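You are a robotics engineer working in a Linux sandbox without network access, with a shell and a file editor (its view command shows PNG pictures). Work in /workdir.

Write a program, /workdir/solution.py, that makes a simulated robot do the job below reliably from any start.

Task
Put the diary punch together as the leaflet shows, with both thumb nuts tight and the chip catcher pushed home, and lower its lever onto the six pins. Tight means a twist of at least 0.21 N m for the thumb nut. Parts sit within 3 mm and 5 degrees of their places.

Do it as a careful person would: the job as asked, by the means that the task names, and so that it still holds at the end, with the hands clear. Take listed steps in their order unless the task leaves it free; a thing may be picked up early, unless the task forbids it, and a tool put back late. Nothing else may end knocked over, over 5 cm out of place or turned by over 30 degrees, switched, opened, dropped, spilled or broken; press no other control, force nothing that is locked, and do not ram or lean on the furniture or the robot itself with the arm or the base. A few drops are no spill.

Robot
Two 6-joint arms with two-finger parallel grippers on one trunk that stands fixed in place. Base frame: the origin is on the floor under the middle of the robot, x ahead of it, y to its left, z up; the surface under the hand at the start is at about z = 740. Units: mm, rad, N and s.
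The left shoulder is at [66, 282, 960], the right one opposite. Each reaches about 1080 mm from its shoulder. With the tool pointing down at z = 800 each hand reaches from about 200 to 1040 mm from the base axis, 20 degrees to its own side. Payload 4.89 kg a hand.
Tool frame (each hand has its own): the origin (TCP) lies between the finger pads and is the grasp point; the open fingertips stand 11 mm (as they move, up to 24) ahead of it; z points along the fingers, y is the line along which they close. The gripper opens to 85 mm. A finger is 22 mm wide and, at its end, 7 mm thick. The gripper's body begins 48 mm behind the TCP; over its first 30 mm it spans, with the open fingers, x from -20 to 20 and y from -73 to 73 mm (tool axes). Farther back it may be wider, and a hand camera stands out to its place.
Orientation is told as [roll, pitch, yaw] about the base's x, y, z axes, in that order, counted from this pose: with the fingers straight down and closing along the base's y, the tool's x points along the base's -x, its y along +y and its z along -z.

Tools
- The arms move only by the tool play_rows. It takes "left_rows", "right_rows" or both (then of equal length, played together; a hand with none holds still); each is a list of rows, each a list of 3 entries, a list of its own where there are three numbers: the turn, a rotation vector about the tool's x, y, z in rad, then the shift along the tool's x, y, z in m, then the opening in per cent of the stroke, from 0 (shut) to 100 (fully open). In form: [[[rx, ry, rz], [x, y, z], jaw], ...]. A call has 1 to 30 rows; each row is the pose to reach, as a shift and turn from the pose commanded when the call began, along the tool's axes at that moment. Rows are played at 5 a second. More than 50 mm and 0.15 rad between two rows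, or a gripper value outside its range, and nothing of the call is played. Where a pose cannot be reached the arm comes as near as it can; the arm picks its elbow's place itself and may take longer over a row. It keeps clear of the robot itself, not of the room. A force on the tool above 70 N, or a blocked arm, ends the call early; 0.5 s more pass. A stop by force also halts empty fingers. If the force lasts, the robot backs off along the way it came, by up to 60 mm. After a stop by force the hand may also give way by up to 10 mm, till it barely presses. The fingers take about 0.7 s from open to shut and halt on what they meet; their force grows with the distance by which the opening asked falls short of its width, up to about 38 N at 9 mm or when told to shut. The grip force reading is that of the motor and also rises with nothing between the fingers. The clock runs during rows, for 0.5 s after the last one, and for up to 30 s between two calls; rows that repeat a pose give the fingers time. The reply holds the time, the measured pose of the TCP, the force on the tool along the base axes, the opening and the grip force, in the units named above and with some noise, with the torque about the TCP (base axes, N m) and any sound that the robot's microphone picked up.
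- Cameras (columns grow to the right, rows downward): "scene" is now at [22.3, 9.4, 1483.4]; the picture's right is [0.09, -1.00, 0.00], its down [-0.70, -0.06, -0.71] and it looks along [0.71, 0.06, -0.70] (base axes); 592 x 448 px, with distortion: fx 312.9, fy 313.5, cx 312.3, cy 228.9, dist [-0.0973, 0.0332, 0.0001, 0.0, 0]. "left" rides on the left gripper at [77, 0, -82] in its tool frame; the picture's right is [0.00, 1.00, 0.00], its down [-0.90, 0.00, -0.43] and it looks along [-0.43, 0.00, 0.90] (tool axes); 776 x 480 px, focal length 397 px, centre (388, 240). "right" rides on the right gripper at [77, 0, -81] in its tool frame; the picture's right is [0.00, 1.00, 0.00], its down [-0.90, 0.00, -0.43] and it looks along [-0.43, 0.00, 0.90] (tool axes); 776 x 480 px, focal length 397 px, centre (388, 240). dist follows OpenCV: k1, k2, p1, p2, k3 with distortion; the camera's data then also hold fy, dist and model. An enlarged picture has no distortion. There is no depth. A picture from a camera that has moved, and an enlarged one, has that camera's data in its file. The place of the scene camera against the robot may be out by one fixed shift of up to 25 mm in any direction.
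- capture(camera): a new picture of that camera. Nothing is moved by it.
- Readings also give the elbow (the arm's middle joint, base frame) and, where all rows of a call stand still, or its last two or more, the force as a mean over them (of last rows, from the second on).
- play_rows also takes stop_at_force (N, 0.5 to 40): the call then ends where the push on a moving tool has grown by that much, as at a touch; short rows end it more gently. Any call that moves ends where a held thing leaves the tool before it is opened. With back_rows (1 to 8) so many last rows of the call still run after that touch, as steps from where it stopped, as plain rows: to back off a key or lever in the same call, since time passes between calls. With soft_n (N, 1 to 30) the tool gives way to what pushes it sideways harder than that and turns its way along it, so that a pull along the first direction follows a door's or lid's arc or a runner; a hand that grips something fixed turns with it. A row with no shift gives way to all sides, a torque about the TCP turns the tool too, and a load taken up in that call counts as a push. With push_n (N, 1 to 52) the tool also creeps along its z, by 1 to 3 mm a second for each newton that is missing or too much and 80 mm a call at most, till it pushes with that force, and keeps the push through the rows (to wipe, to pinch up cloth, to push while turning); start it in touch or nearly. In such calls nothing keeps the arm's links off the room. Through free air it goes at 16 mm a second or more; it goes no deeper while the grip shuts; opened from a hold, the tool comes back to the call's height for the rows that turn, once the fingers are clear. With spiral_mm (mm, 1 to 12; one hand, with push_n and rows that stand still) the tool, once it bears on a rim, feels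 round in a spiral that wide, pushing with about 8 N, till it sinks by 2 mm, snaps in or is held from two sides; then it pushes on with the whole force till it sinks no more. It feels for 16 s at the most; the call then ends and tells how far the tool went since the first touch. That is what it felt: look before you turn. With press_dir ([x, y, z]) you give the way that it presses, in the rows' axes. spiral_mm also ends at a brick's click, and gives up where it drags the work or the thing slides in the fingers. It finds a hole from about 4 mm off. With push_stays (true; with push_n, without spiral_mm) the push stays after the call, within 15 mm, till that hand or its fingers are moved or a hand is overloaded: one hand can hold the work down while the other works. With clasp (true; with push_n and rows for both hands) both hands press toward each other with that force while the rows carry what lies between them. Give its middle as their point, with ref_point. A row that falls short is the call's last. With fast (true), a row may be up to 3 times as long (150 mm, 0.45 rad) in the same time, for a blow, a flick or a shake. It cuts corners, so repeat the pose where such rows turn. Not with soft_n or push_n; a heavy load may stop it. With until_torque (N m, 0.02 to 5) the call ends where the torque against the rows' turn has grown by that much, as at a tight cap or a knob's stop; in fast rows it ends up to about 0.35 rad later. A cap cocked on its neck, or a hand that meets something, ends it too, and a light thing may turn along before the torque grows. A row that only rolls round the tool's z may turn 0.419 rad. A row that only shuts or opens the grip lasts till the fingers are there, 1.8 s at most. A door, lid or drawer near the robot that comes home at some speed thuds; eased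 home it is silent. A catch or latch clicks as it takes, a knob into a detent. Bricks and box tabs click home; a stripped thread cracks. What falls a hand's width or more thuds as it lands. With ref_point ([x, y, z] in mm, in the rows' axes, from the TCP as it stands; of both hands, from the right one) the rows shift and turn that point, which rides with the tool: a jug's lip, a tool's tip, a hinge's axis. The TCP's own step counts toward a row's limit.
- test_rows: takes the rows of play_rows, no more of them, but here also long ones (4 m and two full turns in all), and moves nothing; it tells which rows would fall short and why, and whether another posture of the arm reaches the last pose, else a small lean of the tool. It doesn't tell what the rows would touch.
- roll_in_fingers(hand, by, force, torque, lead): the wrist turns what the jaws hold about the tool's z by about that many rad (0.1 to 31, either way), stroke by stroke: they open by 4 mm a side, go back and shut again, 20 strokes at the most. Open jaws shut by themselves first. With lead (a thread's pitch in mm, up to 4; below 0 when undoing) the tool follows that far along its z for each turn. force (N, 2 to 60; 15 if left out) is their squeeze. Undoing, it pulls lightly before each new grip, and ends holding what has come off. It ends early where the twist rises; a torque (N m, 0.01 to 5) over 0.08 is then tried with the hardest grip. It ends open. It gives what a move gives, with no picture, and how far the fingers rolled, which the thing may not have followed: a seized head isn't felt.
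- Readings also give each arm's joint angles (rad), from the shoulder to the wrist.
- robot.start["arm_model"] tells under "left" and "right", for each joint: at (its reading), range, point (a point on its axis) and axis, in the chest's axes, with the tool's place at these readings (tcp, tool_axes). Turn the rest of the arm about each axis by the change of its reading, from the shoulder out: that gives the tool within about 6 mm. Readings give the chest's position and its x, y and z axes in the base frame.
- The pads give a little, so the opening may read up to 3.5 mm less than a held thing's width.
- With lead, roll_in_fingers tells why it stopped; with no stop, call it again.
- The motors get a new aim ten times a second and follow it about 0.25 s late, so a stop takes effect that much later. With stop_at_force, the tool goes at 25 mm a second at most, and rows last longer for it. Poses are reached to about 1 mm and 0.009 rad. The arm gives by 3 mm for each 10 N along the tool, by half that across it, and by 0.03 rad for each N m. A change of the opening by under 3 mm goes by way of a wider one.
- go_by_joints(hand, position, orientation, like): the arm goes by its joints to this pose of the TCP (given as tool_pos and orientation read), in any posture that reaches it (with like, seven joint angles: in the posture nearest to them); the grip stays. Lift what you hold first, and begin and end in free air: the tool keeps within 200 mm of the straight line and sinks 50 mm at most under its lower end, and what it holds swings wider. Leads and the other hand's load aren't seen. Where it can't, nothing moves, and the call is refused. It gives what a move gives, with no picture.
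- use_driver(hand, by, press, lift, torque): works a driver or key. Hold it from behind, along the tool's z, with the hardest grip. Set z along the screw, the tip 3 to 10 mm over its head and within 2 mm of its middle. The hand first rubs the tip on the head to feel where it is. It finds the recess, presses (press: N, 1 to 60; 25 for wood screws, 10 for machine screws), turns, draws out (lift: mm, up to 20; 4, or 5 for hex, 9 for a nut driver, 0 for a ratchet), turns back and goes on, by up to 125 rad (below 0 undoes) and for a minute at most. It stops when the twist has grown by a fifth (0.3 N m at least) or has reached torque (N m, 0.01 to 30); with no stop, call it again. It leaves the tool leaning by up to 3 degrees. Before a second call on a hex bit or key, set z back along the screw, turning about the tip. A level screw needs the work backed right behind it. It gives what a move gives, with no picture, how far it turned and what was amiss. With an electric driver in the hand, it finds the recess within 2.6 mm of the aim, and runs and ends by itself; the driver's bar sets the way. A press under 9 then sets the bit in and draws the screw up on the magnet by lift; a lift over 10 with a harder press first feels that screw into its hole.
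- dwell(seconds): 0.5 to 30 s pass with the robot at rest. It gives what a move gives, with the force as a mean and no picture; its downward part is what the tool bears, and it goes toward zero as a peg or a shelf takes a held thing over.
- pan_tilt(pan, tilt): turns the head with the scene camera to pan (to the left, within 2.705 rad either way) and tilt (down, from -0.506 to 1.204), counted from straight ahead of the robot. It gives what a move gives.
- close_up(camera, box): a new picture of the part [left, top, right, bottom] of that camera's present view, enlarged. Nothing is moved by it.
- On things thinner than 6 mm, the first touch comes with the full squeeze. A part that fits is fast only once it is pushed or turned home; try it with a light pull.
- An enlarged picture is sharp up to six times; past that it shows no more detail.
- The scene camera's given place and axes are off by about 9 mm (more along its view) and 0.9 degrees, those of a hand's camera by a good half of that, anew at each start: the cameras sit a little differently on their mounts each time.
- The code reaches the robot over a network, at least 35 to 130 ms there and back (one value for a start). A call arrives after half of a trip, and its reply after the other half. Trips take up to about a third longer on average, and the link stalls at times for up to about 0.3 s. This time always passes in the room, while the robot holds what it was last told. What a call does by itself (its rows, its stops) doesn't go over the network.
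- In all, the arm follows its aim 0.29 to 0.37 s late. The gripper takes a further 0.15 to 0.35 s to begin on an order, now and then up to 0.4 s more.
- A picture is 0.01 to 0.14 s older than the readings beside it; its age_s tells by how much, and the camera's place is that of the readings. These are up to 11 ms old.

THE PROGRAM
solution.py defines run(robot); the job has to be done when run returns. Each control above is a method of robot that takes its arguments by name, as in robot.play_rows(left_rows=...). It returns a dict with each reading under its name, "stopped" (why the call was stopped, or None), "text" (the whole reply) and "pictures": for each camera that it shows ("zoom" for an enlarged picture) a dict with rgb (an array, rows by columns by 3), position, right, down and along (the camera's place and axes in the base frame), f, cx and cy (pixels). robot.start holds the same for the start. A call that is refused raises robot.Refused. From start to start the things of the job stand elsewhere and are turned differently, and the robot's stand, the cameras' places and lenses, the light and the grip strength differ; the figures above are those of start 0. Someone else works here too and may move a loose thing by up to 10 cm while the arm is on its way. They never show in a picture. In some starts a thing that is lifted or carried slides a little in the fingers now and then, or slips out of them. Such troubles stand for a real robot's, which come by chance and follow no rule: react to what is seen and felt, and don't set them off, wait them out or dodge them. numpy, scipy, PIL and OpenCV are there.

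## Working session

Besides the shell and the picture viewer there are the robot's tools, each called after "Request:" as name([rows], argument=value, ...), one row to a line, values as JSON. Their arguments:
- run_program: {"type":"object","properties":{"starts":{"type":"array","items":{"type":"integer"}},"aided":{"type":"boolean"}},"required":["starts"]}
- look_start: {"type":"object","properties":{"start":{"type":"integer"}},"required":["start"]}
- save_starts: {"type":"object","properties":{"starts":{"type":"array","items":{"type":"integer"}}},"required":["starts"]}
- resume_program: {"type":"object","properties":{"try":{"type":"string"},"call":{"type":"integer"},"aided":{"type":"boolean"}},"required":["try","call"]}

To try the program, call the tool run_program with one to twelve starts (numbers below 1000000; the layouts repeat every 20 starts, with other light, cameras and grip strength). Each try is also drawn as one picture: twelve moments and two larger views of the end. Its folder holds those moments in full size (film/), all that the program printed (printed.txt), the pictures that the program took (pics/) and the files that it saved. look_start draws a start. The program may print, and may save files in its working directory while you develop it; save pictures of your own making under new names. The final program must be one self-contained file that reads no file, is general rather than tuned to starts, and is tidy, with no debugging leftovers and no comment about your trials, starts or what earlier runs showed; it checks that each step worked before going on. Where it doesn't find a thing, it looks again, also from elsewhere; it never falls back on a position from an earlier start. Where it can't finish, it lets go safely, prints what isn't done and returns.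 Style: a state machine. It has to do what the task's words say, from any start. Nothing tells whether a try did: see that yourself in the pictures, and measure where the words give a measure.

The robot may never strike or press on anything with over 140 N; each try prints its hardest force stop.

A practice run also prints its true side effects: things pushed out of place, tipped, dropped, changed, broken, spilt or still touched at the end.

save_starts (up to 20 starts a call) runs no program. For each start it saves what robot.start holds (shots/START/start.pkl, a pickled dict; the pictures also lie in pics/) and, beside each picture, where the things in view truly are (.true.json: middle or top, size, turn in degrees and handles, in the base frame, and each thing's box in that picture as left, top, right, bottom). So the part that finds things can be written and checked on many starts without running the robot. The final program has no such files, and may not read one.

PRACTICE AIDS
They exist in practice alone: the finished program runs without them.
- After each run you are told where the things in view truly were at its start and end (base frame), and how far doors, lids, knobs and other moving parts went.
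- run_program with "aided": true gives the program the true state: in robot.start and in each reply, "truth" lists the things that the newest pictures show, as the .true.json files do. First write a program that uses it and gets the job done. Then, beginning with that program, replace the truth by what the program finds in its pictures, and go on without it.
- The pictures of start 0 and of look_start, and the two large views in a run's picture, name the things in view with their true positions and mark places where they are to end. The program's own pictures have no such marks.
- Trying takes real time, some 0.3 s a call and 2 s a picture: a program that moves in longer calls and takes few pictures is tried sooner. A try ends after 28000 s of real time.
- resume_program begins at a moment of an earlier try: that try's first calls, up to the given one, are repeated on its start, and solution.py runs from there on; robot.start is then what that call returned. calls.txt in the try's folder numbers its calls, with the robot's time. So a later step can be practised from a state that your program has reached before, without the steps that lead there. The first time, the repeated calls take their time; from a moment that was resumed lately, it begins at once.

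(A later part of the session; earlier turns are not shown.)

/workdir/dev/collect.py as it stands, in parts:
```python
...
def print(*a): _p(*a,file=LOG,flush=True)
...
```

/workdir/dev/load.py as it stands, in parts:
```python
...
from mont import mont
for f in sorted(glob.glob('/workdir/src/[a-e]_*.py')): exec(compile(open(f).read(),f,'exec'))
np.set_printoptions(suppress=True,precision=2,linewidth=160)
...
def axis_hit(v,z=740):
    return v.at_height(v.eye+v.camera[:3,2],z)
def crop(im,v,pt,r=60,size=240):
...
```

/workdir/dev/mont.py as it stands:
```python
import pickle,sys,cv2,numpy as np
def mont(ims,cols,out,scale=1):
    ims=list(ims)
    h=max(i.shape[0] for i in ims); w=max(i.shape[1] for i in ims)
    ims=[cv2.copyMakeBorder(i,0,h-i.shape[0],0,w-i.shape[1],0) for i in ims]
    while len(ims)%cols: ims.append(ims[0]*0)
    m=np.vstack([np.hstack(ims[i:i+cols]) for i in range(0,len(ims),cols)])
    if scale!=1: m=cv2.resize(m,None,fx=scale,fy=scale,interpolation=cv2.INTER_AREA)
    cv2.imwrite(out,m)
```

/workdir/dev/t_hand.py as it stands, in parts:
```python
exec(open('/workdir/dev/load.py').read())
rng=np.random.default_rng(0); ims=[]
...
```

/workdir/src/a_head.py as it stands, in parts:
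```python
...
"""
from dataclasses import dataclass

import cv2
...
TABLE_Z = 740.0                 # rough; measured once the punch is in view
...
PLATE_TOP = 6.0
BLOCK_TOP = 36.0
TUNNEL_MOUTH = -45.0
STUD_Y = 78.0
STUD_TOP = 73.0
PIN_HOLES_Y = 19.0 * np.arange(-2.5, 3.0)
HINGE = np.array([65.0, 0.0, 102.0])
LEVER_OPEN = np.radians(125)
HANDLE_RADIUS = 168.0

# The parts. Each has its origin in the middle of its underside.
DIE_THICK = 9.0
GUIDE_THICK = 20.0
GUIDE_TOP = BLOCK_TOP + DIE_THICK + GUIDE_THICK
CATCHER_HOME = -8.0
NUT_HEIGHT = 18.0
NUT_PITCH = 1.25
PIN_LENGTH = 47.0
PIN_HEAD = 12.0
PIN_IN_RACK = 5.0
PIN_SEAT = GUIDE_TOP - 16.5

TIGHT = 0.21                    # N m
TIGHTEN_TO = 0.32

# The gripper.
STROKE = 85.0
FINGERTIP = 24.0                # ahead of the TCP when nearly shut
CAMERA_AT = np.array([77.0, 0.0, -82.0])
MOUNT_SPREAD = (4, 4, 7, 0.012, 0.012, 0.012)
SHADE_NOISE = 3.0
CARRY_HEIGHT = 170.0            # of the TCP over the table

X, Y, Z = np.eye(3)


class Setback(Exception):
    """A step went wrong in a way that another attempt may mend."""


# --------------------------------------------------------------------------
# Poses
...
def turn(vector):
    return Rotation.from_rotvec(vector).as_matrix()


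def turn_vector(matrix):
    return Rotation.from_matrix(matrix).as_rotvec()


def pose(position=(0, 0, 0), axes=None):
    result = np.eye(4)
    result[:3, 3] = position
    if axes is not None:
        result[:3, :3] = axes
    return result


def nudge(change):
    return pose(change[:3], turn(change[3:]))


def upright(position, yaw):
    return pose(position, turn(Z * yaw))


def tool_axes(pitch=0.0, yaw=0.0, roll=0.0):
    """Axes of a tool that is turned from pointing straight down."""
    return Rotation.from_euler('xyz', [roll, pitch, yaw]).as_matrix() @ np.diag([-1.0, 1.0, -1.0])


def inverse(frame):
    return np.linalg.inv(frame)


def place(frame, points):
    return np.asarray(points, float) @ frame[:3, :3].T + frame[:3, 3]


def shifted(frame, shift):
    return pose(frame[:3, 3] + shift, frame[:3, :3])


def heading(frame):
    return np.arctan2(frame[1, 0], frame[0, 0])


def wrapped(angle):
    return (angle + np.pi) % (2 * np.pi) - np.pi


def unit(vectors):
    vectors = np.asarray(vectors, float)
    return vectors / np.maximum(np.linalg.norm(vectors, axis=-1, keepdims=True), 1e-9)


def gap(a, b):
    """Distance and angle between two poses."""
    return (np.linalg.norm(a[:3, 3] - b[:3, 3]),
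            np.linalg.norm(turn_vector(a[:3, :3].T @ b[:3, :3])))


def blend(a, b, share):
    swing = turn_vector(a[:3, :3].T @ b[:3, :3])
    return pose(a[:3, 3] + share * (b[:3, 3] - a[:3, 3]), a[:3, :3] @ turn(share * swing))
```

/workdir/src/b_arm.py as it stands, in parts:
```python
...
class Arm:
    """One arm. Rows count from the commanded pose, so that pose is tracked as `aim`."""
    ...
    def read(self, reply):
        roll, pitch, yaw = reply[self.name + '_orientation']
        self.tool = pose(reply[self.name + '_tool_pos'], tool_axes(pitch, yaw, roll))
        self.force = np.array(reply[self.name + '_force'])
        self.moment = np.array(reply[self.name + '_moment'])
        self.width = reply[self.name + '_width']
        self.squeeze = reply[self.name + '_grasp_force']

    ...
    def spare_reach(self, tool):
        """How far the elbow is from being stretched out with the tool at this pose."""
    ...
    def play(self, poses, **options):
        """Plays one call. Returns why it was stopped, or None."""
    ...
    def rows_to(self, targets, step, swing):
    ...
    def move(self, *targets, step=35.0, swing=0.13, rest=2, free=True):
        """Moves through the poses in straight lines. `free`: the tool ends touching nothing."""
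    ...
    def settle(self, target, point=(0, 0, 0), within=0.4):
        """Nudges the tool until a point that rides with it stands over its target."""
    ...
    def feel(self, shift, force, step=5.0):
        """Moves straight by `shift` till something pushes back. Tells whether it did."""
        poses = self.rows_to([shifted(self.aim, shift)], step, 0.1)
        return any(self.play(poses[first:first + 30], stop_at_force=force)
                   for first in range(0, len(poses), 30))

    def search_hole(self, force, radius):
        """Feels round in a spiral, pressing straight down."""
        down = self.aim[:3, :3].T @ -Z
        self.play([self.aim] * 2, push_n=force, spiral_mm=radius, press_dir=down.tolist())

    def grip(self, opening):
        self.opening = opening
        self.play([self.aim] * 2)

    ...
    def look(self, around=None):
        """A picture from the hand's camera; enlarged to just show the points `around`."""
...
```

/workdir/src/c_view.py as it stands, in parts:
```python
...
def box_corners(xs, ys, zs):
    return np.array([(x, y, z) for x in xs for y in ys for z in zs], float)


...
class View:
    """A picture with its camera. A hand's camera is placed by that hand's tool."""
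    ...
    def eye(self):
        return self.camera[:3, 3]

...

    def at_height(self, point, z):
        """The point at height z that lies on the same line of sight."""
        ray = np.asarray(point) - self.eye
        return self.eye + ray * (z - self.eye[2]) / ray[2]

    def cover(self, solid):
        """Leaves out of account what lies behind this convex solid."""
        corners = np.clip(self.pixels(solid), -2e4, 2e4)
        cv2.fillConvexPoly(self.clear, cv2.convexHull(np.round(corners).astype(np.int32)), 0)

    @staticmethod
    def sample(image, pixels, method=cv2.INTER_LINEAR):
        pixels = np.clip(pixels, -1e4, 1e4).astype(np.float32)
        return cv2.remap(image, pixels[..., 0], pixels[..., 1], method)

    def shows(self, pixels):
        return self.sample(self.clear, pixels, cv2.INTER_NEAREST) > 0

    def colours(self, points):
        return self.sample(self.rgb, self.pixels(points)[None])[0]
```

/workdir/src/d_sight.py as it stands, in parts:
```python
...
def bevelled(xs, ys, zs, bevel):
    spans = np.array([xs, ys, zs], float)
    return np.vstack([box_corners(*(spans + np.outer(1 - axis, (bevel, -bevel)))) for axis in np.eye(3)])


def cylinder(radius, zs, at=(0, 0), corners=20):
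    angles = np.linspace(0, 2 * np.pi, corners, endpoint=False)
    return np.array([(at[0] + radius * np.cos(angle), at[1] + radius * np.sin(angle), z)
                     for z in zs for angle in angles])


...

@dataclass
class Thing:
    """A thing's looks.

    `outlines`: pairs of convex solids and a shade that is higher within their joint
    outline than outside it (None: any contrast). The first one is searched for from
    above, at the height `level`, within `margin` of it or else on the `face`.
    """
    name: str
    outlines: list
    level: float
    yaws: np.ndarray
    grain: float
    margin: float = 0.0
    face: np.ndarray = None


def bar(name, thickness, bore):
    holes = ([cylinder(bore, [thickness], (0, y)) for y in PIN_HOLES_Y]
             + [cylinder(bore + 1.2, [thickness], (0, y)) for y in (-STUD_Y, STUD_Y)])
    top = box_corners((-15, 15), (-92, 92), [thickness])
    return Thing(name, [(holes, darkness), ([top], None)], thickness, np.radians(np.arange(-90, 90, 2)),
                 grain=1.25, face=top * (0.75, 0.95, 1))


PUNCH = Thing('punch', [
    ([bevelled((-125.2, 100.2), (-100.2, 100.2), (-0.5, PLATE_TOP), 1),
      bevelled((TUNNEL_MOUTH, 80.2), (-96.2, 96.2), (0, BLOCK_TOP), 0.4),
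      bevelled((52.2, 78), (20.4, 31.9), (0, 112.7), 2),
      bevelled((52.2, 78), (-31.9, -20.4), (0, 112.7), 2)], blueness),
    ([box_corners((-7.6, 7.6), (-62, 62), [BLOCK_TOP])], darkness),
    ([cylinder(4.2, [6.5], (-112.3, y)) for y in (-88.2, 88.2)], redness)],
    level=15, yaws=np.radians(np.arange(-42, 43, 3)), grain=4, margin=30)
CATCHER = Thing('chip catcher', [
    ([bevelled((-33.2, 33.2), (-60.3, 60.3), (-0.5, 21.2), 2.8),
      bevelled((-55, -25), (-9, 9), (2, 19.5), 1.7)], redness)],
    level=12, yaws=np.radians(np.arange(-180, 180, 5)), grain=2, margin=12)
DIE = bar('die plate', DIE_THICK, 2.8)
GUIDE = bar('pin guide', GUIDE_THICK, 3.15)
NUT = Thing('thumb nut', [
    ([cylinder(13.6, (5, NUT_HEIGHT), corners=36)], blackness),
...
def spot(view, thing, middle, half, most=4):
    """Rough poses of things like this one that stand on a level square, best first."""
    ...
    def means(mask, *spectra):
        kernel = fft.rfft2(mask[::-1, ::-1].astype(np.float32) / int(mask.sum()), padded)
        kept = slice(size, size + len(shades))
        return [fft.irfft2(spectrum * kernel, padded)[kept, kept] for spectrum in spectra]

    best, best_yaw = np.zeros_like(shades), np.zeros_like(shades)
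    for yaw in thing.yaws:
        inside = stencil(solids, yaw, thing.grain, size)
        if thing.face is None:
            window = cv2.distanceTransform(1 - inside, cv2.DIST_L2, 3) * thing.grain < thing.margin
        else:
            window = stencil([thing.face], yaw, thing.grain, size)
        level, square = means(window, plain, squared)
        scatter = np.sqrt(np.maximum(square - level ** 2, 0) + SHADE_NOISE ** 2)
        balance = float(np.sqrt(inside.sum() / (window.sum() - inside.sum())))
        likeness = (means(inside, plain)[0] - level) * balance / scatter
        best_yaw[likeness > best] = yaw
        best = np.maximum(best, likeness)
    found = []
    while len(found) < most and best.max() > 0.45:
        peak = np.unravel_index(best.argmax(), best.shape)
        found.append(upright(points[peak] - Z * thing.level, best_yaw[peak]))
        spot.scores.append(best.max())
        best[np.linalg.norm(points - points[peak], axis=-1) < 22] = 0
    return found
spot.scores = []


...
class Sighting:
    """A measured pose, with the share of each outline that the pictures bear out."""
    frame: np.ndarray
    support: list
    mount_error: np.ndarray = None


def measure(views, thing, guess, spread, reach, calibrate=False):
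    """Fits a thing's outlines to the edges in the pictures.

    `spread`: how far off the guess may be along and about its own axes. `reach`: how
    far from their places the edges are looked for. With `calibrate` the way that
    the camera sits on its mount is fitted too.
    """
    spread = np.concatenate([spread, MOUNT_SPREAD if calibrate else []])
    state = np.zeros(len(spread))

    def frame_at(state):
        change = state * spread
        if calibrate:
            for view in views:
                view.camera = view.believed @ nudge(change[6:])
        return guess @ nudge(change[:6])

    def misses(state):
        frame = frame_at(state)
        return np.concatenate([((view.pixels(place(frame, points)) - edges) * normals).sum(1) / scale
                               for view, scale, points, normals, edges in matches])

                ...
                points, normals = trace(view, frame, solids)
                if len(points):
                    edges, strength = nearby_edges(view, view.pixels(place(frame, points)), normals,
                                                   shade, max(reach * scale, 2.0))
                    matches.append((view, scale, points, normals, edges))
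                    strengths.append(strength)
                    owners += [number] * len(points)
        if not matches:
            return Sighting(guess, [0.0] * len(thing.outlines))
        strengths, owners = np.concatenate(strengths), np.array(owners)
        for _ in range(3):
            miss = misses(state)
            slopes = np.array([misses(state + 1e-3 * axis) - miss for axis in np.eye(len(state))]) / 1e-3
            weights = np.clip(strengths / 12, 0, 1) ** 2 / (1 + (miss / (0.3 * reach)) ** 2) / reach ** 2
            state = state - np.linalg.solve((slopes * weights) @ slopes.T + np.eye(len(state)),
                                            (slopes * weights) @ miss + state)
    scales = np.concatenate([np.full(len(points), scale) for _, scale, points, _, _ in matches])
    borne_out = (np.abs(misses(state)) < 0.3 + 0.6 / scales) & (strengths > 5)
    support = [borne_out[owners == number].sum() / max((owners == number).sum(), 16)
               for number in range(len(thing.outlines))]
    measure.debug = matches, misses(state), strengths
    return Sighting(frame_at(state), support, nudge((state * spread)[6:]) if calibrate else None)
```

```bash
cd /workdir && grep -h "stroke" data/018_start8/log.txt | head -32; ls data/018_start8 data/015_start4; cat runs/019_start13/printed.txt | cut -c1-250 | head -20
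```

```text
  stroke 0 198.2 [  0.6   1.5 100.2] -1.9 13.9 [3.3 1.4 1.2] 0.05 False
  stroke 1 206.8 [-0.2 -0.7 99.1] -1.91 10.6 [ 0.8 -3.6  0.5] 0.04 False
  stroke 2 214.9 [-0.2 -0.4 98.6] -1.9 15.0 [ 2.  -3.4  0.6] 0.02 False
  stroke 3 223.5 [-0.1 -0.4 98.4] -1.9 17.6 [ 0.3 -2.6  0.3] 0.04 False
  stroke 4 231.6 [-0.1 -0.9 98. ] -1.9 14.2 [-0.1 -2.8  2.2] 0.03 False
data/015_start4:
calls.txt
film
film.png
log.txt
meta.pkl
mounts.pkl
pics
printed.txt
solution.py

data/018_start8:
calls.txt
film
film.png
log.txt
meta.pkl
mounts.pkl
pics
printed.txt
solution.py
['stopped', 'text', 'taken', 'pictures'] taken
0 [-0.38 -0.4   0.21] [ 714.3   49.9 1068.8] [ 77.18   0.6  -82.1 ]
1 [-0.38 -0.3   0.21] [ 714.2   50.  1068.9] [ 77.29   0.6  -82.19]
2 [-0.38 -0.3   0.21] [ 714.2   50.  1068.9] [ 77.29   0.6  -82.19]
0 [-0.06  1.32 -0.15] [ 795.5  110.2 1023.8] [ 77.36  -0.12 -82.37]
1 [-0.16  1.32 -0.05] [ 795.4  110.2 1023.9] [ 77.36  -0.12 -82.37]
2 [-0.16  1.32 -0.05] [ 795.4  110.2 1023.9] [ 77.36  -0.12 -82.37]
0 [ 0.28 -0.45  0.02] [574.8  95.5 902.2] [ 76.92   0.13 -82.43]
1 [ 0.28 -0.45  0.22] [574.9  95.5 902.3] [ 76.9    0.15 -82.29]
2 [ 0.28 -0.45  0.12] [574.9  95.5 902.3] [ 76.84   0.15 -82.37]
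0 [-0.1  -0.25  0.38] [ 702.7  -30.6 1010.6] [ 76.75   0.66 -82.14]
1 [-0.1  -0.25  0.38] [ 702.7  -30.6 1010.6] [ 76.75   0.66 -82.14]
2 [-0.1  -0.25  0.38] [ 702.8  -30.6 1010.6] [ 76.68   0.59 -82.13]
```

```bash
cd /workdir && cp -r src src_v0 && python3 - <<'E'
import re
p='src/a_head.py'; s=open(p).read()
s=s.replace("from dataclasses import dataclass\n","from dataclasses import dataclass, replace\nfrom enum import Enum\n")
a=s.index("# The parts. Each"); b=s.index("X, Y, Z = np.eye(3)")
s=s[:a]+'''# The parts. Each has its origin in the middle of its underside.
DIE_THICK = 9.0
DIE_REST = 12.0
GUIDE_THICK = 20.0
GUIDE_TOP = BLOCK_TOP + DIE_THICK + GUIDE_THICK
CATCHER_HOME = -8.0
NUT_HEIGHT = 18.0
PIN_LENGTH = 47.0
PIN_HEAD = 12.0
PIN_IN_RACK = 5.0
PIN_SEAT = GUIDE_TOP - 16.5

# Twists on a thumb nut, in N m. It is tight from 0.21 on.
SNUG = 0.12
TIGHT_ENOUGH = 0.30
TIGHTEN_TO = 0.45

# The gripper and its camera.
STROKE = 85.0
FINGERTIP = 24.0                # ahead of the TCP when nearly shut
PINCH = 19.0                    # ahead of the TCP: where the pads hold a part
CAMERA_AT = np.array([77.0, 0.0, -82.0])
CLEAR_SIGHT = np.array([-0.36, 0.0, 0.93])      # a line of sight that passes the fingers
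MOUNT_SPREAD = (4, 4, 7, 0.012, 0.012, 0.012)
SHADE_NOISE = 3.0
CARRY_HEIGHT = 170.0            # of the TCP over the table

SETBACKS_A_STEP = 6
SETBACKS_IN_ALL = 30

'''+s[b:]
s=s.replace('''def upright(position, yaw):''','''def change_of(frame):
    return np.concatenate([frame[:3, 3], turn_vector(frame[:3, :3])])


def upright(position, yaw):''')
s=s.replace('''def wrapped(angle):
    return (angle + np.pi) % (2 * np.pi) - np.pi


''','')
open(p,'w').write(s)

p='src/d_sight.py'; s=open(p).read()
a=s.index("@dataclass\nclass Thing"); b=s.index("# ----------",a)
s=s[:a]+'''@dataclass
class Thing:
    """A thing's looks.

    `outlines`: pairs of convex solids and a shade that is higher within their joint
    outline than outside it (None: any contrast). The first one is searched for from
    above, at the height `level`, within `margin` of it or else on the `face`.
    `least_support`: the share of each outline that a picture has to bear out.
    `tint`: a test of the face's colour, given against the picture's brightness.
    """
    name: str
    outlines: list
    least_support: tuple
    level: float = 0.0
    yaws: tuple = (0.0,)
    grain: float = 1.0
    margin: float = 0.0
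    face: np.ndarray = None
    tint: callable = None


def bar(name, thickness, bore, tint):
    holes = ([cylinder(bore, [thickness], (0, y)) for y in PIN_HOLES_Y]
             + [cylinder(bore + 1.2, [thickness], (0, y)) for y in (-STUD_Y, STUD_Y)])
    top = box_corners((-15, 15), (-92, 92), [thickness])
    face = box_corners((-11, -8, 8, 11), np.linspace(-87, 87, 13), [thickness])
    return Thing(name, [(holes, darkness), ([top], None)], (0.25, 0.5), level=thickness,
                 yaws=np.radians(np.arange(-90, 90, 2)), grain=1.25, face=face, tint=tint)


PUNCH = Thing('punch', [
    ([bevelled((-125.2, 100.2), (-100.2, 100.2), (-0.5, PLATE_TOP), 1),
      bevelled((TUNNEL_MOUTH, 80.2), (-96.2, 96.2), (0, BLOCK_TOP), 0.4),
      bevelled((52.2, 78), (20.4, 31.9), (0, 112.7), 2),
      bevelled((52.2, 78), (-31.9, -20.4), (0, 112.7), 2)], blueness),
    ([box_corners((-7.6, 7.6), (-62, 62), [BLOCK_TOP])], darkness),
    ([cylinder(4.2, [6.5], (-112.3, y)) for y in (-88.2, 88.2)], redness)],
    (0.6, 0, 0), level=15, yaws=np.radians(np.arange(-42, 43, 3)), grain=4, margin=30)
PUNCH_BODY = box_corners((TUNNEL_MOUTH - 20, 80), (-96, 96), (PLATE_TOP, GUIDE_TOP + 32))
TUNNEL_WALLS = [box_corners((TUNNEL_MOUTH - 1, 80), ys, zs) for ys, zs in (
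    ((-96, 96), (29, BLOCK_TOP)), ((-96, -61), (PLATE_TOP, BLOCK_TOP)), ((61, 96), (PLATE_TOP, BLOCK_TOP)))]
LEVER = Thing('lever', [([cylinder(11, (140, 200)) @ turn(-Y * np.pi / 2).T], blackness)], (0.5,))
CATCHER = Thing('chip catcher', [
    ([bevelled((-33.2, 33.2), (-60.3, 60.3), (-0.5, 21.2), 2.8),
      bevelled((-55, -25), (-9, 9), (2, 19.5), 1.7)], redness)],
    (0.65,), level=12, yaws=np.radians(np.arange(-180, 180, 5)), grain=2, margin=12)
DIE = bar('die plate', DIE_THICK, 2.8, lambda colour: colour.mean() < 1.1)
GUIDE = bar('pin guide', GUIDE_THICK, 3.15, lambda colour: colour.mean() >= 1.1)
NUT = Thing('thumb nut', [
    ([cylinder(13.6, (5, NUT_HEIGHT), corners=36)], blackness),
    ([cylinder(4.4, [NUT_HEIGHT])], darkness)],
    (0.6, 0.2), level=11, margin=9)
PIN = Thing('pin', [
    ([cylinder(5.4, (PIN_LENGTH - PIN_HEAD + 0.5, PIN_LENGTH - 0.4))], yellowness),
    ([cylinder(5.7, [PIN_LENGTH - 0.4])], None)],
    (0.4, 0.6), level=PIN_LENGTH - PIN_HEAD / 2, grain=0.75, margin=6, face=cylinder(3, [PIN_LENGTH]),
    tint=lambda colour: colour[1] > 0.6 * colour[0] and colour[1] > 1.1 * colour[2])
WHOLE_PIN = replace(PIN, outlines=PIN.outlines + [([cylinder(3, (0, 15)), cylinder(4.6, (17, 35))], None)],
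                    least_support=(0.3, 0.5, 0.3))


'''+s[b:]
s=s.replace("        if thing.face is None:\n","        if thing.margin:\n")
s=s.replace("""def measure(views, thing, guess, spread, reach, calibrate=False):
    \"\"\"Fits a thing's outlines to the edges in the pictures.

    `spread`: how far off the guess may be along and about its own axes. `reach`: how
    far from their places the edges are looked for. With `calibrate` the way that
    the camera sits on its mount is fitted too.
    \"\"\"
""","""def measure(views, thing, guess, spread, reach, pivot=None, calibrate=False):
    \"\"\"Fits a thing's outlines to the edges in the pictures.

    `spread`: how far off the guess may be along and about its own axes, or those of
    `pivot`. `reach`: how far from their places the edges are looked for. With
    `calibrate` the way that the camera sits on its mount is fitted too.
    \"\"\"
    pivot = guess if pivot is None else pivot
    from_pivot = inverse(pivot) @ guess
""")
s=s.replace("        return guess @ nudge(change[:6])\n","        return pivot @ nudge(change[:6]) @ from_pivot\n")
s=s.replace("        spot.scores.append(best.max())\n","").replace("spot.scores = []\n","").replace("    measure.debug = matches, misses(state), strengths\n","")
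s=s.replace('''    """A measured pose, with the share of each outline that the pictures bear out."""
    frame: np.ndarray
    support: list
    mount_error: np.ndarray = None
''','''    """A measured pose, with the share of each outline that the pictures bear out."""
    thing: Thing
    frame: np.ndarray
    support: list
    mount_error: np.ndarray = None

    def __bool__(self):
        return bool(np.all(np.greater_equal(self.support, self.thing.least_support)))
''')
s=s.replace("return Sighting(guess, [0.0]","return Sighting(thing, guess, [0.0]").replace("return Sighting(frame_at(state), support,","return Sighting(thing, frame_at(state), support,")
s+='''

def best_sighting(view, thing, guesses, spread, reach, pivot=None):
    """The pose that the picture bears out best, or None."""
    sightings = [measure([view], thing, guess, spread, reach, pivot) for guess in guesses]
    best = max(filter(None, sightings), key=lambda sighting: sum(sighting.support), default=None)
    return best.frame if best else None


def standing(view, thing, guess):
    """The pose of a thing that stands near this guess and as high, or None."""
    swing = 0.08 if len(thing.yaws) > 1 else 0.0
    return best_sighting(view, thing, [guess], (4, 4, 0.3, 0, 0, swing), 5)


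def has_tint(view, thing, frame):
    if thing.tint is None:
        return True
    brightness = np.median(view.rgb.mean(-1)[view.clear > 0])
    return thing.tint(np.median(view.colours(place(frame, thing.face)), 0) / brightness)


def all_standing(view, thing, middle, most):
    """The poses of all such things that the picture shows on a level round `middle`."""
    frames = [standing(view, thing, guess) for guess in spot(view, thing, middle, 260, most)]
    return [frame for frame in frames if frame is not None and has_tint(view, thing, frame)]


'''
open(p,'w').write(s)
E
cat > src/e_parts.py <<'E'
# --------------------------------------------------------------------------
# The parts and their seats
# --------------------------------------------------------------------------

@dataclass(eq=False)
class Part:
    """A loose part and how it is handled. Yaws are those of the right hand."""
    thing: Thing
    count: int
    floors: tuple               # heights over the table at which it may stand
    footprint: np.ndarray       # with that of its rest or its share of the rack
    pinch: tuple                # the point between the pads
    width: float
    opening: float
    touch: float                # the force at which it counts as having met something
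    lean: float = 0.0
    yaw: float = 0.0
    turns: tuple = (0.0,)       # about the vertical, that leave it the same
    shifts: tuple = (0.0,)      # of the pinch along its y
    when_held: Thing = None

    def grasp(self, side, shift=0.0):
        axes = tool_axes(-self.lean, -side * self.yaw)
        return pose(self.pinch + Y * shift - PINCH * axes[:, 2], axes)

    def surroundings(self, frame):
        """Corners of a box round the part, to enlarge a picture to."""
        corners = np.vstack(self.thing.outlines[0][0])
        low, high = corners.min(0) - 14, corners.max(0) + 14
        return place(frame, box_corners((low[0], high[0]), (low[1], high[1]), (-8, high[2])))


CATCHER_PART = Part(CATCHER, 1, (0.0, PLATE_TOP), box_corners((-55, 33), (-60, 60), [0]),
                    (-48.5, 0, 11), width=18, opening=36, touch=15, lean=0.3)
DIE_PART = Part(DIE, 1, (DIE_REST, 0.0), box_corners((-25, 25), (-92, 92), [0]),
                (0, 0, 6), width=30, opening=40, touch=6, yaw=np.pi / 2,
                turns=(0, np.pi), shifts=(0, -16, 16))
GUIDE_PART = replace(DIE_PART, thing=GUIDE, floors=(0.0, DIE_REST), pinch=(0, 0, 10),
                     footprint=box_corners((-15, 15), (-92, 92), [0]))
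NUT_PART = Part(NUT, 2, (0.0, PLATE_TOP), cylinder(14, [0]),
                (0, 0, 12), width=27, opening=37, touch=4, lean=0.3, yaw=0.5,
                turns=np.arange(-1.5, 1.6, 0.25))
PIN_PART = Part(PIN, 6, (PIN_IN_RACK,), cylinder(32, [0]),
                (0, 0, 39), width=12, opening=28, touch=3, lean=0.35, yaw=np.pi / 2, when_held=WHOLE_PIN)
PARTS = (CATCHER_PART, DIE_PART, GUIDE_PART, NUT_PART, PIN_PART)


@dataclass(eq=False)
class Seat:
    """Where a part is to end, after a last straight run along `way`."""
    part: Part
    frame: np.ndarray
    way: np.ndarray
    run: float
    slack: float = 3.0          # how far short of the end it may stay
    walls: tuple = ()           # solids that hide some of it there

    def before(self, distance):
        return shifted(self.frame, -distance * self.way)

    def short_by(self, frame):
        return (self.frame[:3, 3] - frame[:3, 3]) @ self.way

    def holds(self, frame):
        if frame is None:
            return False
        short = self.short_by(frame)
        aside, askew = gap(self.before(short), frame)
        return -3 < short < self.slack and aside < 3 and askew < np.radians(5)

    def find(self, view):
        """The part's pose, if the picture shows it in this seat or on its last run."""
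        for wall in self.walls:
            view = view.without(wall)
        thing = self.part.thing
        spread = (*(1 + 3 * np.abs(self.frame[:3, :3].T @ self.way)), 0, 0, 0.01)
        frame = best_sighting(view, thing, [self.frame], spread, 4)
        if not self.holds(frame):
            guesses = [self.before(distance) for distance in np.arange(0, self.run + 4, 4)]
            frame = best_sighting(view, thing, guesses, spread, 4)
        on_its_run = replace(self, slack=self.run + 4).holds(frame)
        return frame if on_its_run else None


@dataclass(eq=False)
class Hold:
    """A part in a hand."""
    part: Part
    arm: Arm
    offset: np.ndarray          # its pose in the tool's frame
    origin: np.ndarray          # where it was taken from

    @property
    def frame(self):
        return self.arm.tool @ self.offset

    def tool_for(self, frame):
        return frame @ inverse(self.offset)

    def is_gripped(self):
        return abs(self.arm.width - self.part.width) < 5

    def check(self):
        if not self.is_gripped():
            raise Setback('the %s is not between the fingers' % self.part.thing.name)

    def follow_slide(self):
        """Looks whether the part has slid or tilted between the pads, and allows for it."""
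        self.check()
        view = self.arm.look(self.part.surroundings(self.frame))
        thing, pads = self.part.when_held or self.part.thing, self.arm.tool @ pose(Z * PINCH)
        spread = (3, 0.3, 3, 0.005, 0.1, 0.005)
        seen = best_sighting(view, thing, [self.frame], spread, 6, pads)
        if seen is None:
            slides = [nudge((x, 0, z, 0, tilt, 0)) for x in (-6, 0, 6) for z in (0, 6) for tilt in (-0.2, 0, 0.2)]
            guesses = [pads @ slide @ inverse(pads) @ self.frame for slide in slides]
            seen = best_sighting(view, thing, guesses, spread, 4, pads)
        if seen is not None:
            distance, angle = gap(seen, self.frame)
            if distance > 1.5 or angle > np.radians(3):
                self.offset = inverse(self.arm.tool) @ seen


E
cat > src/f_bench.py <<'E'
# --------------------------------------------------------------------------
# Getting about, looking and handling
# --------------------------------------------------------------------------

# Distance, pitch and the left hand's yaw of the views that things are looked at in.
CALIBRATION_VIEWS = ((320, 0.1, 0), (270, 0.15, -1.5), (270, -0.65, -0.2), (280, -0.1, 0.7))
SEAT_VIEWS = ((230, -0.4, 0), (220, 0.1, 0), (220, -0.2, -1.2))
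# Places round the punch to look over, with the left hand's yaw.
SEARCH_PLACES = ((-35, 230, 0), (-35, -230, 0), (-170, 0, 0), (0, 260, -1.0), (0, -260, -1.0),
                 (-140, 380, 0), (-140, -380, 0))


class Bench:
    """The two hands at the table, and what they know of it."""

    def __init__(self, robot):
        self.robot = robot
        self.arms = [Arm(robot, 'right'), Arm(robot, 'left')]
        self.working = None
        self.hold = None
        self.punch = None
        self.loose = {part: [] for part in PARTS}
        self.last_seen = {}
        self.bumps = []

    # Getting about

    def raised(self, tool):
        table = TABLE_Z if self.punch is None else self.punch[2, 3]
        return shifted(tool, Z * max(0, table + CARRY_HEIGHT - tool[2, 3]))

    def drawn_back(self, tool):
        """This pose, or the nearest one on the robot's side of the lever and the leaflet."""
        return tool if self.punch is None else shifted(tool, X * min(0, self.punch[0, 3] - tool[0, 3]))

    def way_to(self, arm, target):
        start, end = self.raised(arm.aim), self.raised(target)
        way = [start, self.drawn_back(start), self.drawn_back(end), end, target]
        if abs(heading(start @ FLIP) - heading(end @ FLIP)) > 2.4:
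            way.insert(2, pose(blend(way[1], way[2], 0.5)[:3, 3] - 60 * X, tool_axes()))
        return way if gap(start, end)[0] > 90 or len(way) > 5 else [start, end, target]

    def travel(self, arm, target, step=35.0):
        """Takes a hand to a pose over the top of all that stands on the table."""
        if self.working not in (arm, None):
            self.park(self.working)
        self.working = arm
        arm.move(*self.way_to(arm, target), step=step)

    def park(self, arm):
        arm.opening = STROKE
        arm.move(*self.way_to(arm, pose((540, arm.side * 430, 1000), tool_axes())))
        self.working = None

    def nearer_arm(self, point):
        return max(self.arms, key=lambda arm: arm.spare_reach(pose(point, tool_axes())))

    # Looking

    def look_at(self, arm, point, distance, pitch, yaw, around=None):
        for lean in np.arange(0, 0.8, 0.04):
            axes = turn(-Y * lean) @ tool_axes(pitch, yaw * arm.side)
            tool = pose(point - axes @ (CAMERA_AT + distance * CLEAR_SIGHT), axes)
            if arm.spare_reach(tool) > 20:
                arm.opening = STROKE
                self.travel(arm, tool)
                return arm.look(around)
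        raise Setback('the %s hand cannot reach a place to look from' % arm.name)

    def calibrate(self, arm):
        """Measures the punch, and with it how this hand's camera sits on its mount."""
        views = []
        for viewpoint in CALIBRATION_VIEWS:
            views.append(self.look_at(arm, place(self.punch, (-15, 0, 20)), *viewpoint))
            if len(views) == 1:
                guesses = spot(views[0], PUNCH, self.punch[:3, 3], 300, 1)
                if not guesses:
                    raise Setback('the punch is not where the head saw it')
                self.punch = guesses[0]
        sighting = measure(views, PUNCH, self.punch, (10, 10, 5, 0, 0, 0.05), 14, calibrate=True)
        if not sighting:
            raise Setback('the %s hand does not make out the punch' % arm.name)
        arm.mount = arm.mount @ sighting.mount_error
        self.punch = sighting.frame

    def survey(self, point, yaw, parts):
        """Looks down on the table round a point and notes the loose parts there."""
        point = self.drawn_back(pose((*point[:2], self.punch[2, 3])))[:3, 3]
        view = self.look_at(self.nearer_arm(point), point, 380, 0.2, yaw)
        view = view.without(place(self.punch, PUNCH_BODY))
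        for part in parts:
            for floor in part.floors:
                found = all_standing(view, part.thing, point + Z * floor, part.count + 3)
                if found:
                    self.loose[part] = found + [old for old in self.loose[part]
                                                if all(gap(old, new)[0] > 15 for new in found)]
                    break

    def search(self, part):
        """Where such a part was last seen; if nowhere, the table is looked over for it."""
        places = [(place(self.punch, (x, y, 0)), yaw) for x, y, yaw in SEARCH_PLACES]
        if part in self.last_seen:
            last = self.last_seen[part][:3, 3]
            places = [(last, 0)] + sorted(places, key=lambda entry: np.linalg.norm(entry[0] - last))
        while places and not self.loose[part]:
            self.survey(*places.pop(0), [part])
        if not self.loose[part]:
            raise Setback('no loose %s is to be seen' % part.thing.name)
        self.loose[part].sort(key=lambda frame: gap(frame, self.punch)[0])
        self.last_seen[part] = self.loose[part].pop(0)
        return self.last_seen[part]

    def examine(self, seats, from_here=False):
        """Where each seat's part is seen to be. Looks from elsewhere too while one is amiss."""
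        around = np.vstack([seat.part.surroundings(seat.frame) for seat in seats])
        middle = around.mean(0) + 20 * Z
        arm = self.working if from_here else self.nearer_arm(middle)
        frames = dict.fromkeys(seats)
        for viewpoint in [None] * from_here + list(SEAT_VIEWS):
            view = self.look_at(arm, middle, *viewpoint, around) if viewpoint else arm.look(around)
            for seat in seats:
                frame = None if seat.holds(frames[seat]) else seat.find(view)
                frames[seat] = frames[seat] if frame is None else frame
            if all(seat.holds(frames[seat]) for seat in seats):
                break
        return frames

    # Handling

    def room_for_fingers(self, tool, opening):
        """How far the open fingers stay from the punch and the other parts, seen from above."""
        half = opening / 2
        fingers = place(tool, box_corners((-11, 11), (-half - 14, -half, half, half + 14), [FINGERTIP]))
        footprints = [place(self.punch, PUNCH.outlines[0][0][0])]
        footprints += [place(frame, part.footprint) for part in PARTS for frame in self.loose[part]]
        hulls = [cv2.convexHull(points[:, :2].astype(np.float32)) for points in footprints]
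        return min(-cv2.pointPolygonTest(hull, (float(x), float(y)), True)
                   for hull in hulls for x, y, _ in fingers)

    def choose_grasp(self, part, found, seat):
        """The hand, the part's turn and the grasp that leave the most reach and room."""
        options = []
        for arm in self.arms:
            for yaw in part.turns:
                for shift in part.shifts:
                    frame, grasp = found @ upright((0, 0, 0), yaw), part.grasp(arm.side, shift)
                    pick, put = frame @ grasp, seat.frame @ grasp
                    reach = min(arm.spare_reach(self.raised(tool)) for tool in (pick, put))
                    room = self.room_for_fingers(pick, part.opening)
                    bumps = sum(np.dot(gap(pick, bump), (0.1, 2)) < 1 for bump in self.bumps)
                    merit = (3 * min(reach, 20) + reach / 20 + 2 * np.clip(room, -10, 10)
                             - 4 * gap(pick, put)[1] - 0.7 * abs(shift) - 40 * bumps)
                    options.append((merit, arm, frame, grasp))
        return max(options, key=lambda option: option[0])[1:]

    def sight_again(self, arm, part, frame, walls):
        view = arm.look(part.surroundings(frame))
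        for wall in walls:
            view = view.without(wall)
        frame = standing(view, part.thing, frame)
        if frame is None:
            raise Setback('the %s is no longer where it was seen' % part.thing.name)
        return frame

    def take(self, found, seat):
        """Closes a hand on the part for this seat."""
        part = seat.part
        arm, frame, grasp = self.choose_grasp(part, found, seat)
        arm.opening = part.opening
        self.travel(arm, shifted(frame @ grasp, 60 * Z))
        frame = self.sight_again(arm, part, frame, seat.walls)
        arm.move(shifted(frame @ grasp, 45 * Z))
        if arm.feel(-45 * Z, 6) and arm.tool[2, 3] > (frame @ grasp)[2, 3] + 2:
            self.bumps.append(frame @ grasp)
            raise Setback('the fingers met something on the way to the %s' % part.thing.name)
        if gap(self.sight_again(arm, part, frame, seat.walls), frame)[0] > 2.5:
            raise Setback('the %s has been moved' % part.thing.name)
        arm.grip(0)
        left_free = change_of(inverse(arm.tool) @ frame @ grasp) * (1, 0, 1, 0, 1, 0)
        self.hold = Hold(part, arm, nudge(left_free) @ inverse(grasp), frame)
        self.hold.check()

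    def carry(self, frame):
        hold = self.hold
        hold.arm.move(shifted(hold.arm.aim, 40 * Z), step=15)
        hold.check()
        self.travel(hold.arm, hold.tool_for(frame), step=25)
        hold.follow_slide()

    def line_up(self, seat):
        """Holds the part just before the start of its last run."""
        hold = self.hold
        start = hold.tool_for(seat.before(seat.run + 4))
        hold.arm.move(shifted(start, Z * (hold.arm.aim[2, 3] - start[2, 3])), shifted(start, 6 * Z), step=10)
        if seat.way @ Z:
            hold.arm.move(start, step=10)
            hold.arm.settle(start, hold.offset[:3, 3])
        else:
            hold.arm.settle(shifted(start, 6 * Z), hold.offset[:3, 3])
            hold.arm.feel(-10 * Z, 3, step=3)
            hold.arm.move(shifted(hold.arm.aim, 1.5 * Z))
        hold.check()

    def push_home(self, seat):
        """Runs the part in by feel, round in a spiral if it catches on a rim."""
        hold, start = self.hold, self.hold.arm.aim
        hold.arm.feel(seat.way * (seat.short_by(hold.frame) + 6), hold.part.touch, step=3)
        if seat.short_by(hold.frame) > seat.slack and seat.way @ Z:
            hold.arm.search_hole(1.7 * hold.part.touch, 4)
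        hold.check()
        if seat.short_by(hold.frame) > seat.slack:
            hold.arm.move(start, step=5, free=False)
            raise Setback('the %s does not go in' % hold.part.thing.name)

    def let_go(self, opening):
        """Opens the working hand and draws it back along its fingers."""
        arm, self.hold = self.working, None
        arm.grip(opening)
        arm.move(shifted(arm.aim, -55 * arm.aim[:3, 2]), step=20)

    def fit(self, seat, look_first):
        """Brings a part into its seat and sees that it is there."""
        there = self.examine([seat])[seat] if look_first else None
        if seat.holds(there):
            return
        if there is None:
            self.take(self.search(seat.part), seat)
            waiting = shifted(seat.before(seat.run), 25 * Z - 32 * self.punch[:3, 0])
            self.carry(waiting)
            self.line_up(seat)
        else:
            self.take(there, seat)
        self.push_home(seat)
        self.let_go(seat.part.opening)
        if not seat.holds(self.examine([seat], from_here=True)[seat]):
            raise Setback('the %s is not seen in its place' % seat.part.thing.name)

    def put_back(self):
        home = Seat(self.hold.part, self.hold.origin, -Z, run=12)
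        self.travel(self.hold.arm, self.hold.tool_for(home.before(40)), step=25)
        self.line_up(home)
        self.push_home(home)

    def free_the_hand(self, part):
        """After a setback: sets down what is held, lets go and forgets where such parts lay."""
        arm = self.working
        self.loose[part] = []
        if self.hold and self.hold.is_gripped():
            with suppress(Setback, self.robot.Refused):
                self.put_back()
        if arm:
            with suppress(Setback, self.robot.Refused):
                self.let_go(float(np.clip(arm.width + 12, arm.opening, STROKE)))


E
cat > src/g_job.py <<'E'
# --------------------------------------------------------------------------
# The job
# --------------------------------------------------------------------------

class State(Enum):
    FIND_PUNCH = 'find the punch'
    CATCHER = 'push the chip catcher home'
    DIE = 'lay the die plate on'
    GUIDE = 'lay the pin guide on'
    SET_NUT = 'set the thumb nuts on the studs'
    TIGHTEN_NUT = 'tighten the thumb nuts'
    PINS = 'put the pins in'
    INSPECT = 'look the punch over'
    LEVER = 'lower the lever'
    DONE = 'done'


class Job:
    """The state machine. A state's method does one step, checks it and names the next state."""

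    def __init__(self, robot):
        self.robot = robot
        self.bench = Bench(robot)
        self.state = State.FIND_PUNCH
        self.steps = {
            State.FIND_PUNCH: self.find_punch,
            State.CATCHER: lambda: self.fit(self.catcher, State.DIE),
            State.DIE: lambda: self.fit(self.die, State.GUIDE),
            State.GUIDE: lambda: self.fit(self.guide, State.SET_NUT),
            State.SET_NUT: lambda: self.fit(self.nuts_to_do[0], State.TIGHTEN_NUT),
            State.TIGHTEN_NUT: self.tighten_nut,
            State.PINS: self.put_pin_in,
            State.INSPECT: self.inspect,
            State.LEVER: self.lower_lever,
        }
        self.part = CATCHER_PART
        self.setbacks_in_a_row = 0
        self.built = False

    def run(self):
        setbacks = 0
        while (self.state is not State.DONE and self.setbacks_in_a_row < SETBACKS_A_STEP
               and setbacks < SETBACKS_IN_ALL):
            try:
                self.state = self.steps[self.state]()
                self.setbacks_in_a_row = 0
            except (Setback, self.robot.Refused) as setback:
                print('Setback in "%s": %s.' % (self.state.value, setback))
                self.setbacks_in_a_row += 1
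                setbacks += 1
                self.bench.free_the_hand(self.part)
                if self.state is State.TIGHTEN_NUT:
                    self.state = State.SET_NUT
        self.leave()

    def leave(self):
        if self.bench.working:
            with suppress(Setback, self.robot.Refused):
                self.bench.park(self.bench.working)
        states = list(State)
        left = [state.value for state in states[states.index(self.state):-1]]
        print('Not done: %s.' % '; '.join(left) if left else 'The punch is together and its lever is down.')

    def find_punch(self):
        bench = self.bench
        for arm in bench.arms:
            bench.park(arm)
        if self.setbacks_in_a_row:
            self.robot.pan_tilt(pan=(0.0, 0.4, -0.4)[self.setbacks_in_a_row % 3], tilt=0.75)
        view = View(self.robot.capture(camera='scene')['pictures']['scene'])
        guesses = spot(view, PUNCH, np.array([750, 0, TABLE_Z]), 480, 1)
        if not guesses:
            raise Setback('the head does not see the punch')
        bench.punch = guesses[0]
        for arm in bench.arms:
            bench.calibrate(arm)
            bench.survey(place(bench.punch, (-35, arm.side * 230, 0)), 0, PARTS)
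        self.lay_out_seats(bench.punch)
        return State.CATCHER

    def lay_out_seats(self, punch):
        def from_above(part, y, z, rim):
            return Seat(part, punch @ pose((0, y, z)), -Z, run=rim - z)

        self.catcher = Seat(CATCHER_PART, punch @ pose((CATCHER_HOME, 0, PLATE_TOP)), punch[:3, 0], run=80,
                            slack=2, walls=[place(punch, wall) for wall in TUNNEL_WALLS])
        self.die = from_above(DIE_PART, 0, BLOCK_TOP, STUD_TOP)
        self.guide = from_above(GUIDE_PART, 0, BLOCK_TOP + DIE_THICK, STUD_TOP)
        self.nuts = [from_above(NUT_PART, y, GUIDE_TOP, STUD_TOP) for y in (-STUD_Y, STUD_Y)]
        self.pins = [from_above(PIN_PART, y, PIN_SEAT, GUIDE_TOP) for y in PIN_HOLES_Y[::-1]]
        self.nuts_to_do = [replace(seat, slack=seat.run + 3) for seat in self.nuts]
        self.pins_to_do = list(self.pins)

    def fit(self, seat, then):
        self.part = seat.part
        self.bench.fit(seat, look_first=self.setbacks_in_a_row > 0 or self.built)
        return State.INSPECT if self.built and then is State.DIE else then

    def tighten_nut(self):
        bench, seat = self.bench, replace(self.nuts_to_do[0], slack=3)
        arm = bench.nearer_arm(seat.frame[:3, 3])

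        def over_nut(yaw, height=30.5):
            return pose(place(seat.frame, Z * height), tool_axes(0, yaw - 0.4 * arm.side))

        arm.opening = NUT_PART.opening
        bench.travel(arm, over_nut(1.5, 60))
        if arm.feel(-29.5 * Z, 4):
            raise Setback('the fingers met something on the way to the stud')
        self.run_nut_down(arm, over_nut)
        twist = self.twist_nut(arm, over_nut)
        arm.grip(NUT_PART.opening)
        arm.move(over_nut(0), swing=0.4)
        bench.let_go(NUT_PART.opening)
        if twist < TIGHT_ENOUGH:
            raise Setback('the thumb nut took only %.2f N m' % twist)
        if not seat.holds(bench.examine([seat], from_here=True)[seat]):
            raise Setback('the thumb nut is not down on the pin guide')
        self.nuts_to_do.pop(0)
        return State.SET_NUT if self.nuts_to_do else State.PINS

    @staticmethod
    def run_nut_down(arm, over_nut):
        """Turns the nut with a light grip, half a turn a stroke, till it is snug."""
        end = over_nut(-1.5, 29.6)
        for _ in range(20):
            arm.move(over_nut(1.5), swing=0.4, rest=3)
            arm.grip(NUT_PART.width - 2.5)
            snug = arm.play(arm.rows_to([end], 10, 0.4) + [end], until_torque=SNUG)
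            arm.grip(NUT_PART.opening)
            if snug:
                return
        raise Setback('the thumb nut does not come down')

    @staticmethod
    def twist_nut(arm, over_nut):
        """Turns on in small steps with the hardest grip. Gives the highest twist that was felt."""
        arm.move(over_nut(0.8), swing=0.4, rest=3)
        arm.grip(0)
        twist = 0.0
        for yaw in np.arange(0.7, -1.5, -0.1):
            arm.move(over_nut(yaw), swing=0.04, rest=0)
            twist = max(twist, arm.moment[2])
            if twist >= (TIGHTEN_TO if yaw > -0.75 else TIGHT_ENOUGH):
                break
        return twist

    def put_pin_in(self):
        if self.pins_to_do:
            self.fit(self.pins_to_do[0], State.PINS)
            self.pins_to_do.pop(0)
        return State.PINS if self.pins_to_do else State.INSPECT

    def inspect(self):
        """Before the lever comes down: is all still in its place?"""
        self.built = True
        frames = self.bench.examine([self.catcher] + self.nuts + self.pins)
        amiss = [seat for seat, frame in frames.items() if not seat.holds(frame)]
        if not amiss:
            return State.LEVER
        self.nuts_to_do = [replace(seat, slack=seat.run + 3) for seat in self.nuts if seat in amiss]
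        self.pins_to_do = [seat for seat in self.pins if seat in amiss]
        self.state = (State.CATCHER if self.catcher in amiss else
                      State.SET_NUT if self.nuts_to_do else State.PINS)
        raise Setback('the %s is no longer seen in its place' % amiss[0].part.thing.name)

    def lever_angle(self, arm, expected):
        """The lever's angle, if its handle is seen near the expected one, or None."""
        hinge = self.bench.punch @ pose(HINGE)
        guess = hinge @ pose(axes=turn(Y * expected))
        handle = place(guess, -X * 0.7 * HANDLE_RADIUS)
        for pitch, yaw in ((-0.8, 0), (-0.8, -0.4)) if expected else ((-0.2, 0), (-0.4, -0.8)):
            view = self.bench.look_at(arm, handle, 330, pitch, yaw)
            seen = best_sighting(view, LEVER, [guess], (0.5, 0.5, 0.5, 0, 0.05, 0), 8)
            if seen is not None:
                return change_of(inverse(hinge) @ seen)[4]
        return None

    def lower_lever(self):
        bench = self.bench
        arm = bench.nearer_arm(bench.punch[:3, 3])
        angle = self.lever_angle(arm, LEVER_OPEN)
        if angle is not None:
            self.swing_lever(arm, angle)
        angle = self.lever_angle(arm, 0.0)
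        if angle is None or abs(angle) > np.radians(3):
            raise Setback('the lever is not seen resting on the pins')
        return State.DONE

    def swing_lever(self, arm, angle):
        """Leads the handle down between loosely closed fingers, till the pins bear it."""
        bench = self.bench
        along = unit((0.45, -0.75 * arm.side, -0.48))

        def at_handle(angle):
            outward = turn(Y * angle) @ -X
            across = unit(along * (outward @ along) - outward)
            axes = np.array([across, np.cross(along, across), along]).T
            return bench.punch @ pose(HINGE + HANDLE_RADIUS * outward - 2 * along, axes)

        def lead(start, end, force):
            return arm.play([at_handle(angle) for angle in np.linspace(start, end, 25)[1:]], stop_at_force=force)

        beside = at_handle(angle) @ pose(-70 * Z)
        arm.opening = 60
        arm.move(pose(place(bench.punch, (-15, 120 * arm.side, 310)), beside[:3, :3]), beside)
        if arm.feel(70 * beside[:3, 2], 5):
            raise Setback('the fingers met something on the way to the handle')
        arm.grip(26)
        nearly_down = np.radians(5)
        halfway = (angle + nearly_down) / 2
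        if lead(angle, halfway, 15) or lead(halfway, nearly_down, 15):
            raise Setback('the lever meets something on its way down')
        lead(nearly_down, np.radians(-4), 3)
        bench.let_go(50)


def run(robot):
    Job(robot).run()
E
python3 - <<'E'
p='/workdir/src/a_head.py'; s=open(p).read()
s=s.replace("from dataclasses import","from contextlib import suppress\nfrom copy import copy\nfrom dataclasses import")
s=s.replace("X, Y, Z = np.eye(3)\n","X, Y, Z = np.eye(3)\nFLIP = np.diag([-1.0, 1.0, -1.0, 1.0])     # a tool that points straight down\n")
s=s.replace("@ np.diag([-1.0, 1.0, -1.0])","@ FLIP[:3, :3]")
open(p,'w').write(s)
p='/workdir/src/c_view.py'; s=open(p).read()
s=s.replace('''    def at_height(self, point, z):
        """The point at height z that lies on the same line of sight."""
        ray = np.asarray(point) - self.eye
        return self.eye + ray * (z - self.eye[2]) / ray[2]

''','')
s=s.replace('''    @staticmethod
    def sample''','''    def without(self, solids):
        view = copy(self)
        view.clear = self.clear.copy()
        for solid in solids:
            view.cover(solid)
        return view

    @staticmethod
    def sample''')
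open(p,'w').write(s)
p='/workdir/src/e_parts.py'; s=open(p).read()
s=s.replace('''        for wall in self.walls:
            view = view.without(wall)
        thing = self.part.thing
''','''        view, thing = view.without(self.walls), self.part.thing
''')
open(p,'w').write(s)
p='/workdir/src/f_bench.py'; s=open(p).read()
s=s.replace('''        view = arm.look(part.surroundings(frame))
        for wall in walls:
            view = view.without(wall)
        frame = standing(view, part.thing, frame)
''','''        frame = standing(arm.look(part.surroundings(frame)).without(walls), part.thing, frame)
''')
s=s.replace("view.without(place(self.punch, PUNCH_BODY))","view.without([place(self.punch, PUNCH_BODY)])")
open(p,'w').write(s)
p='/workdir/dev/load.py'; s=open(p).read()
s=s.replace("for f in sorted(glob.glob('/workdir/src/[a-e]_*.py')): exec(compile(open(f).read(),f,'exec'))",
"""for f in sorted(glob.glob('/workdir/src/[a-g]_*.py')):
    _s=open(f).read().replace("    return Sighting(thing, frame_at(state), support","    measure.debug = matches, misses(state), strengths; return Sighting(thing, frame_at(state), support")
    exec(compile(_s,f,'exec'))
def wrapped(a): return (a+np.pi)%(2*np.pi)-np.pi""")
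s=s.replace("    return v.at_height(v.eye+v.camera[:3,2],z)","    r=v.camera[:3,2]; return v.eye+r*(z-v.eye[2])/r[2]")
open(p,'w').write(s)
E
python3 -c "
exec(open('/workdir/dev/load.py').read()); print('ok')"
```

```text
ok
```

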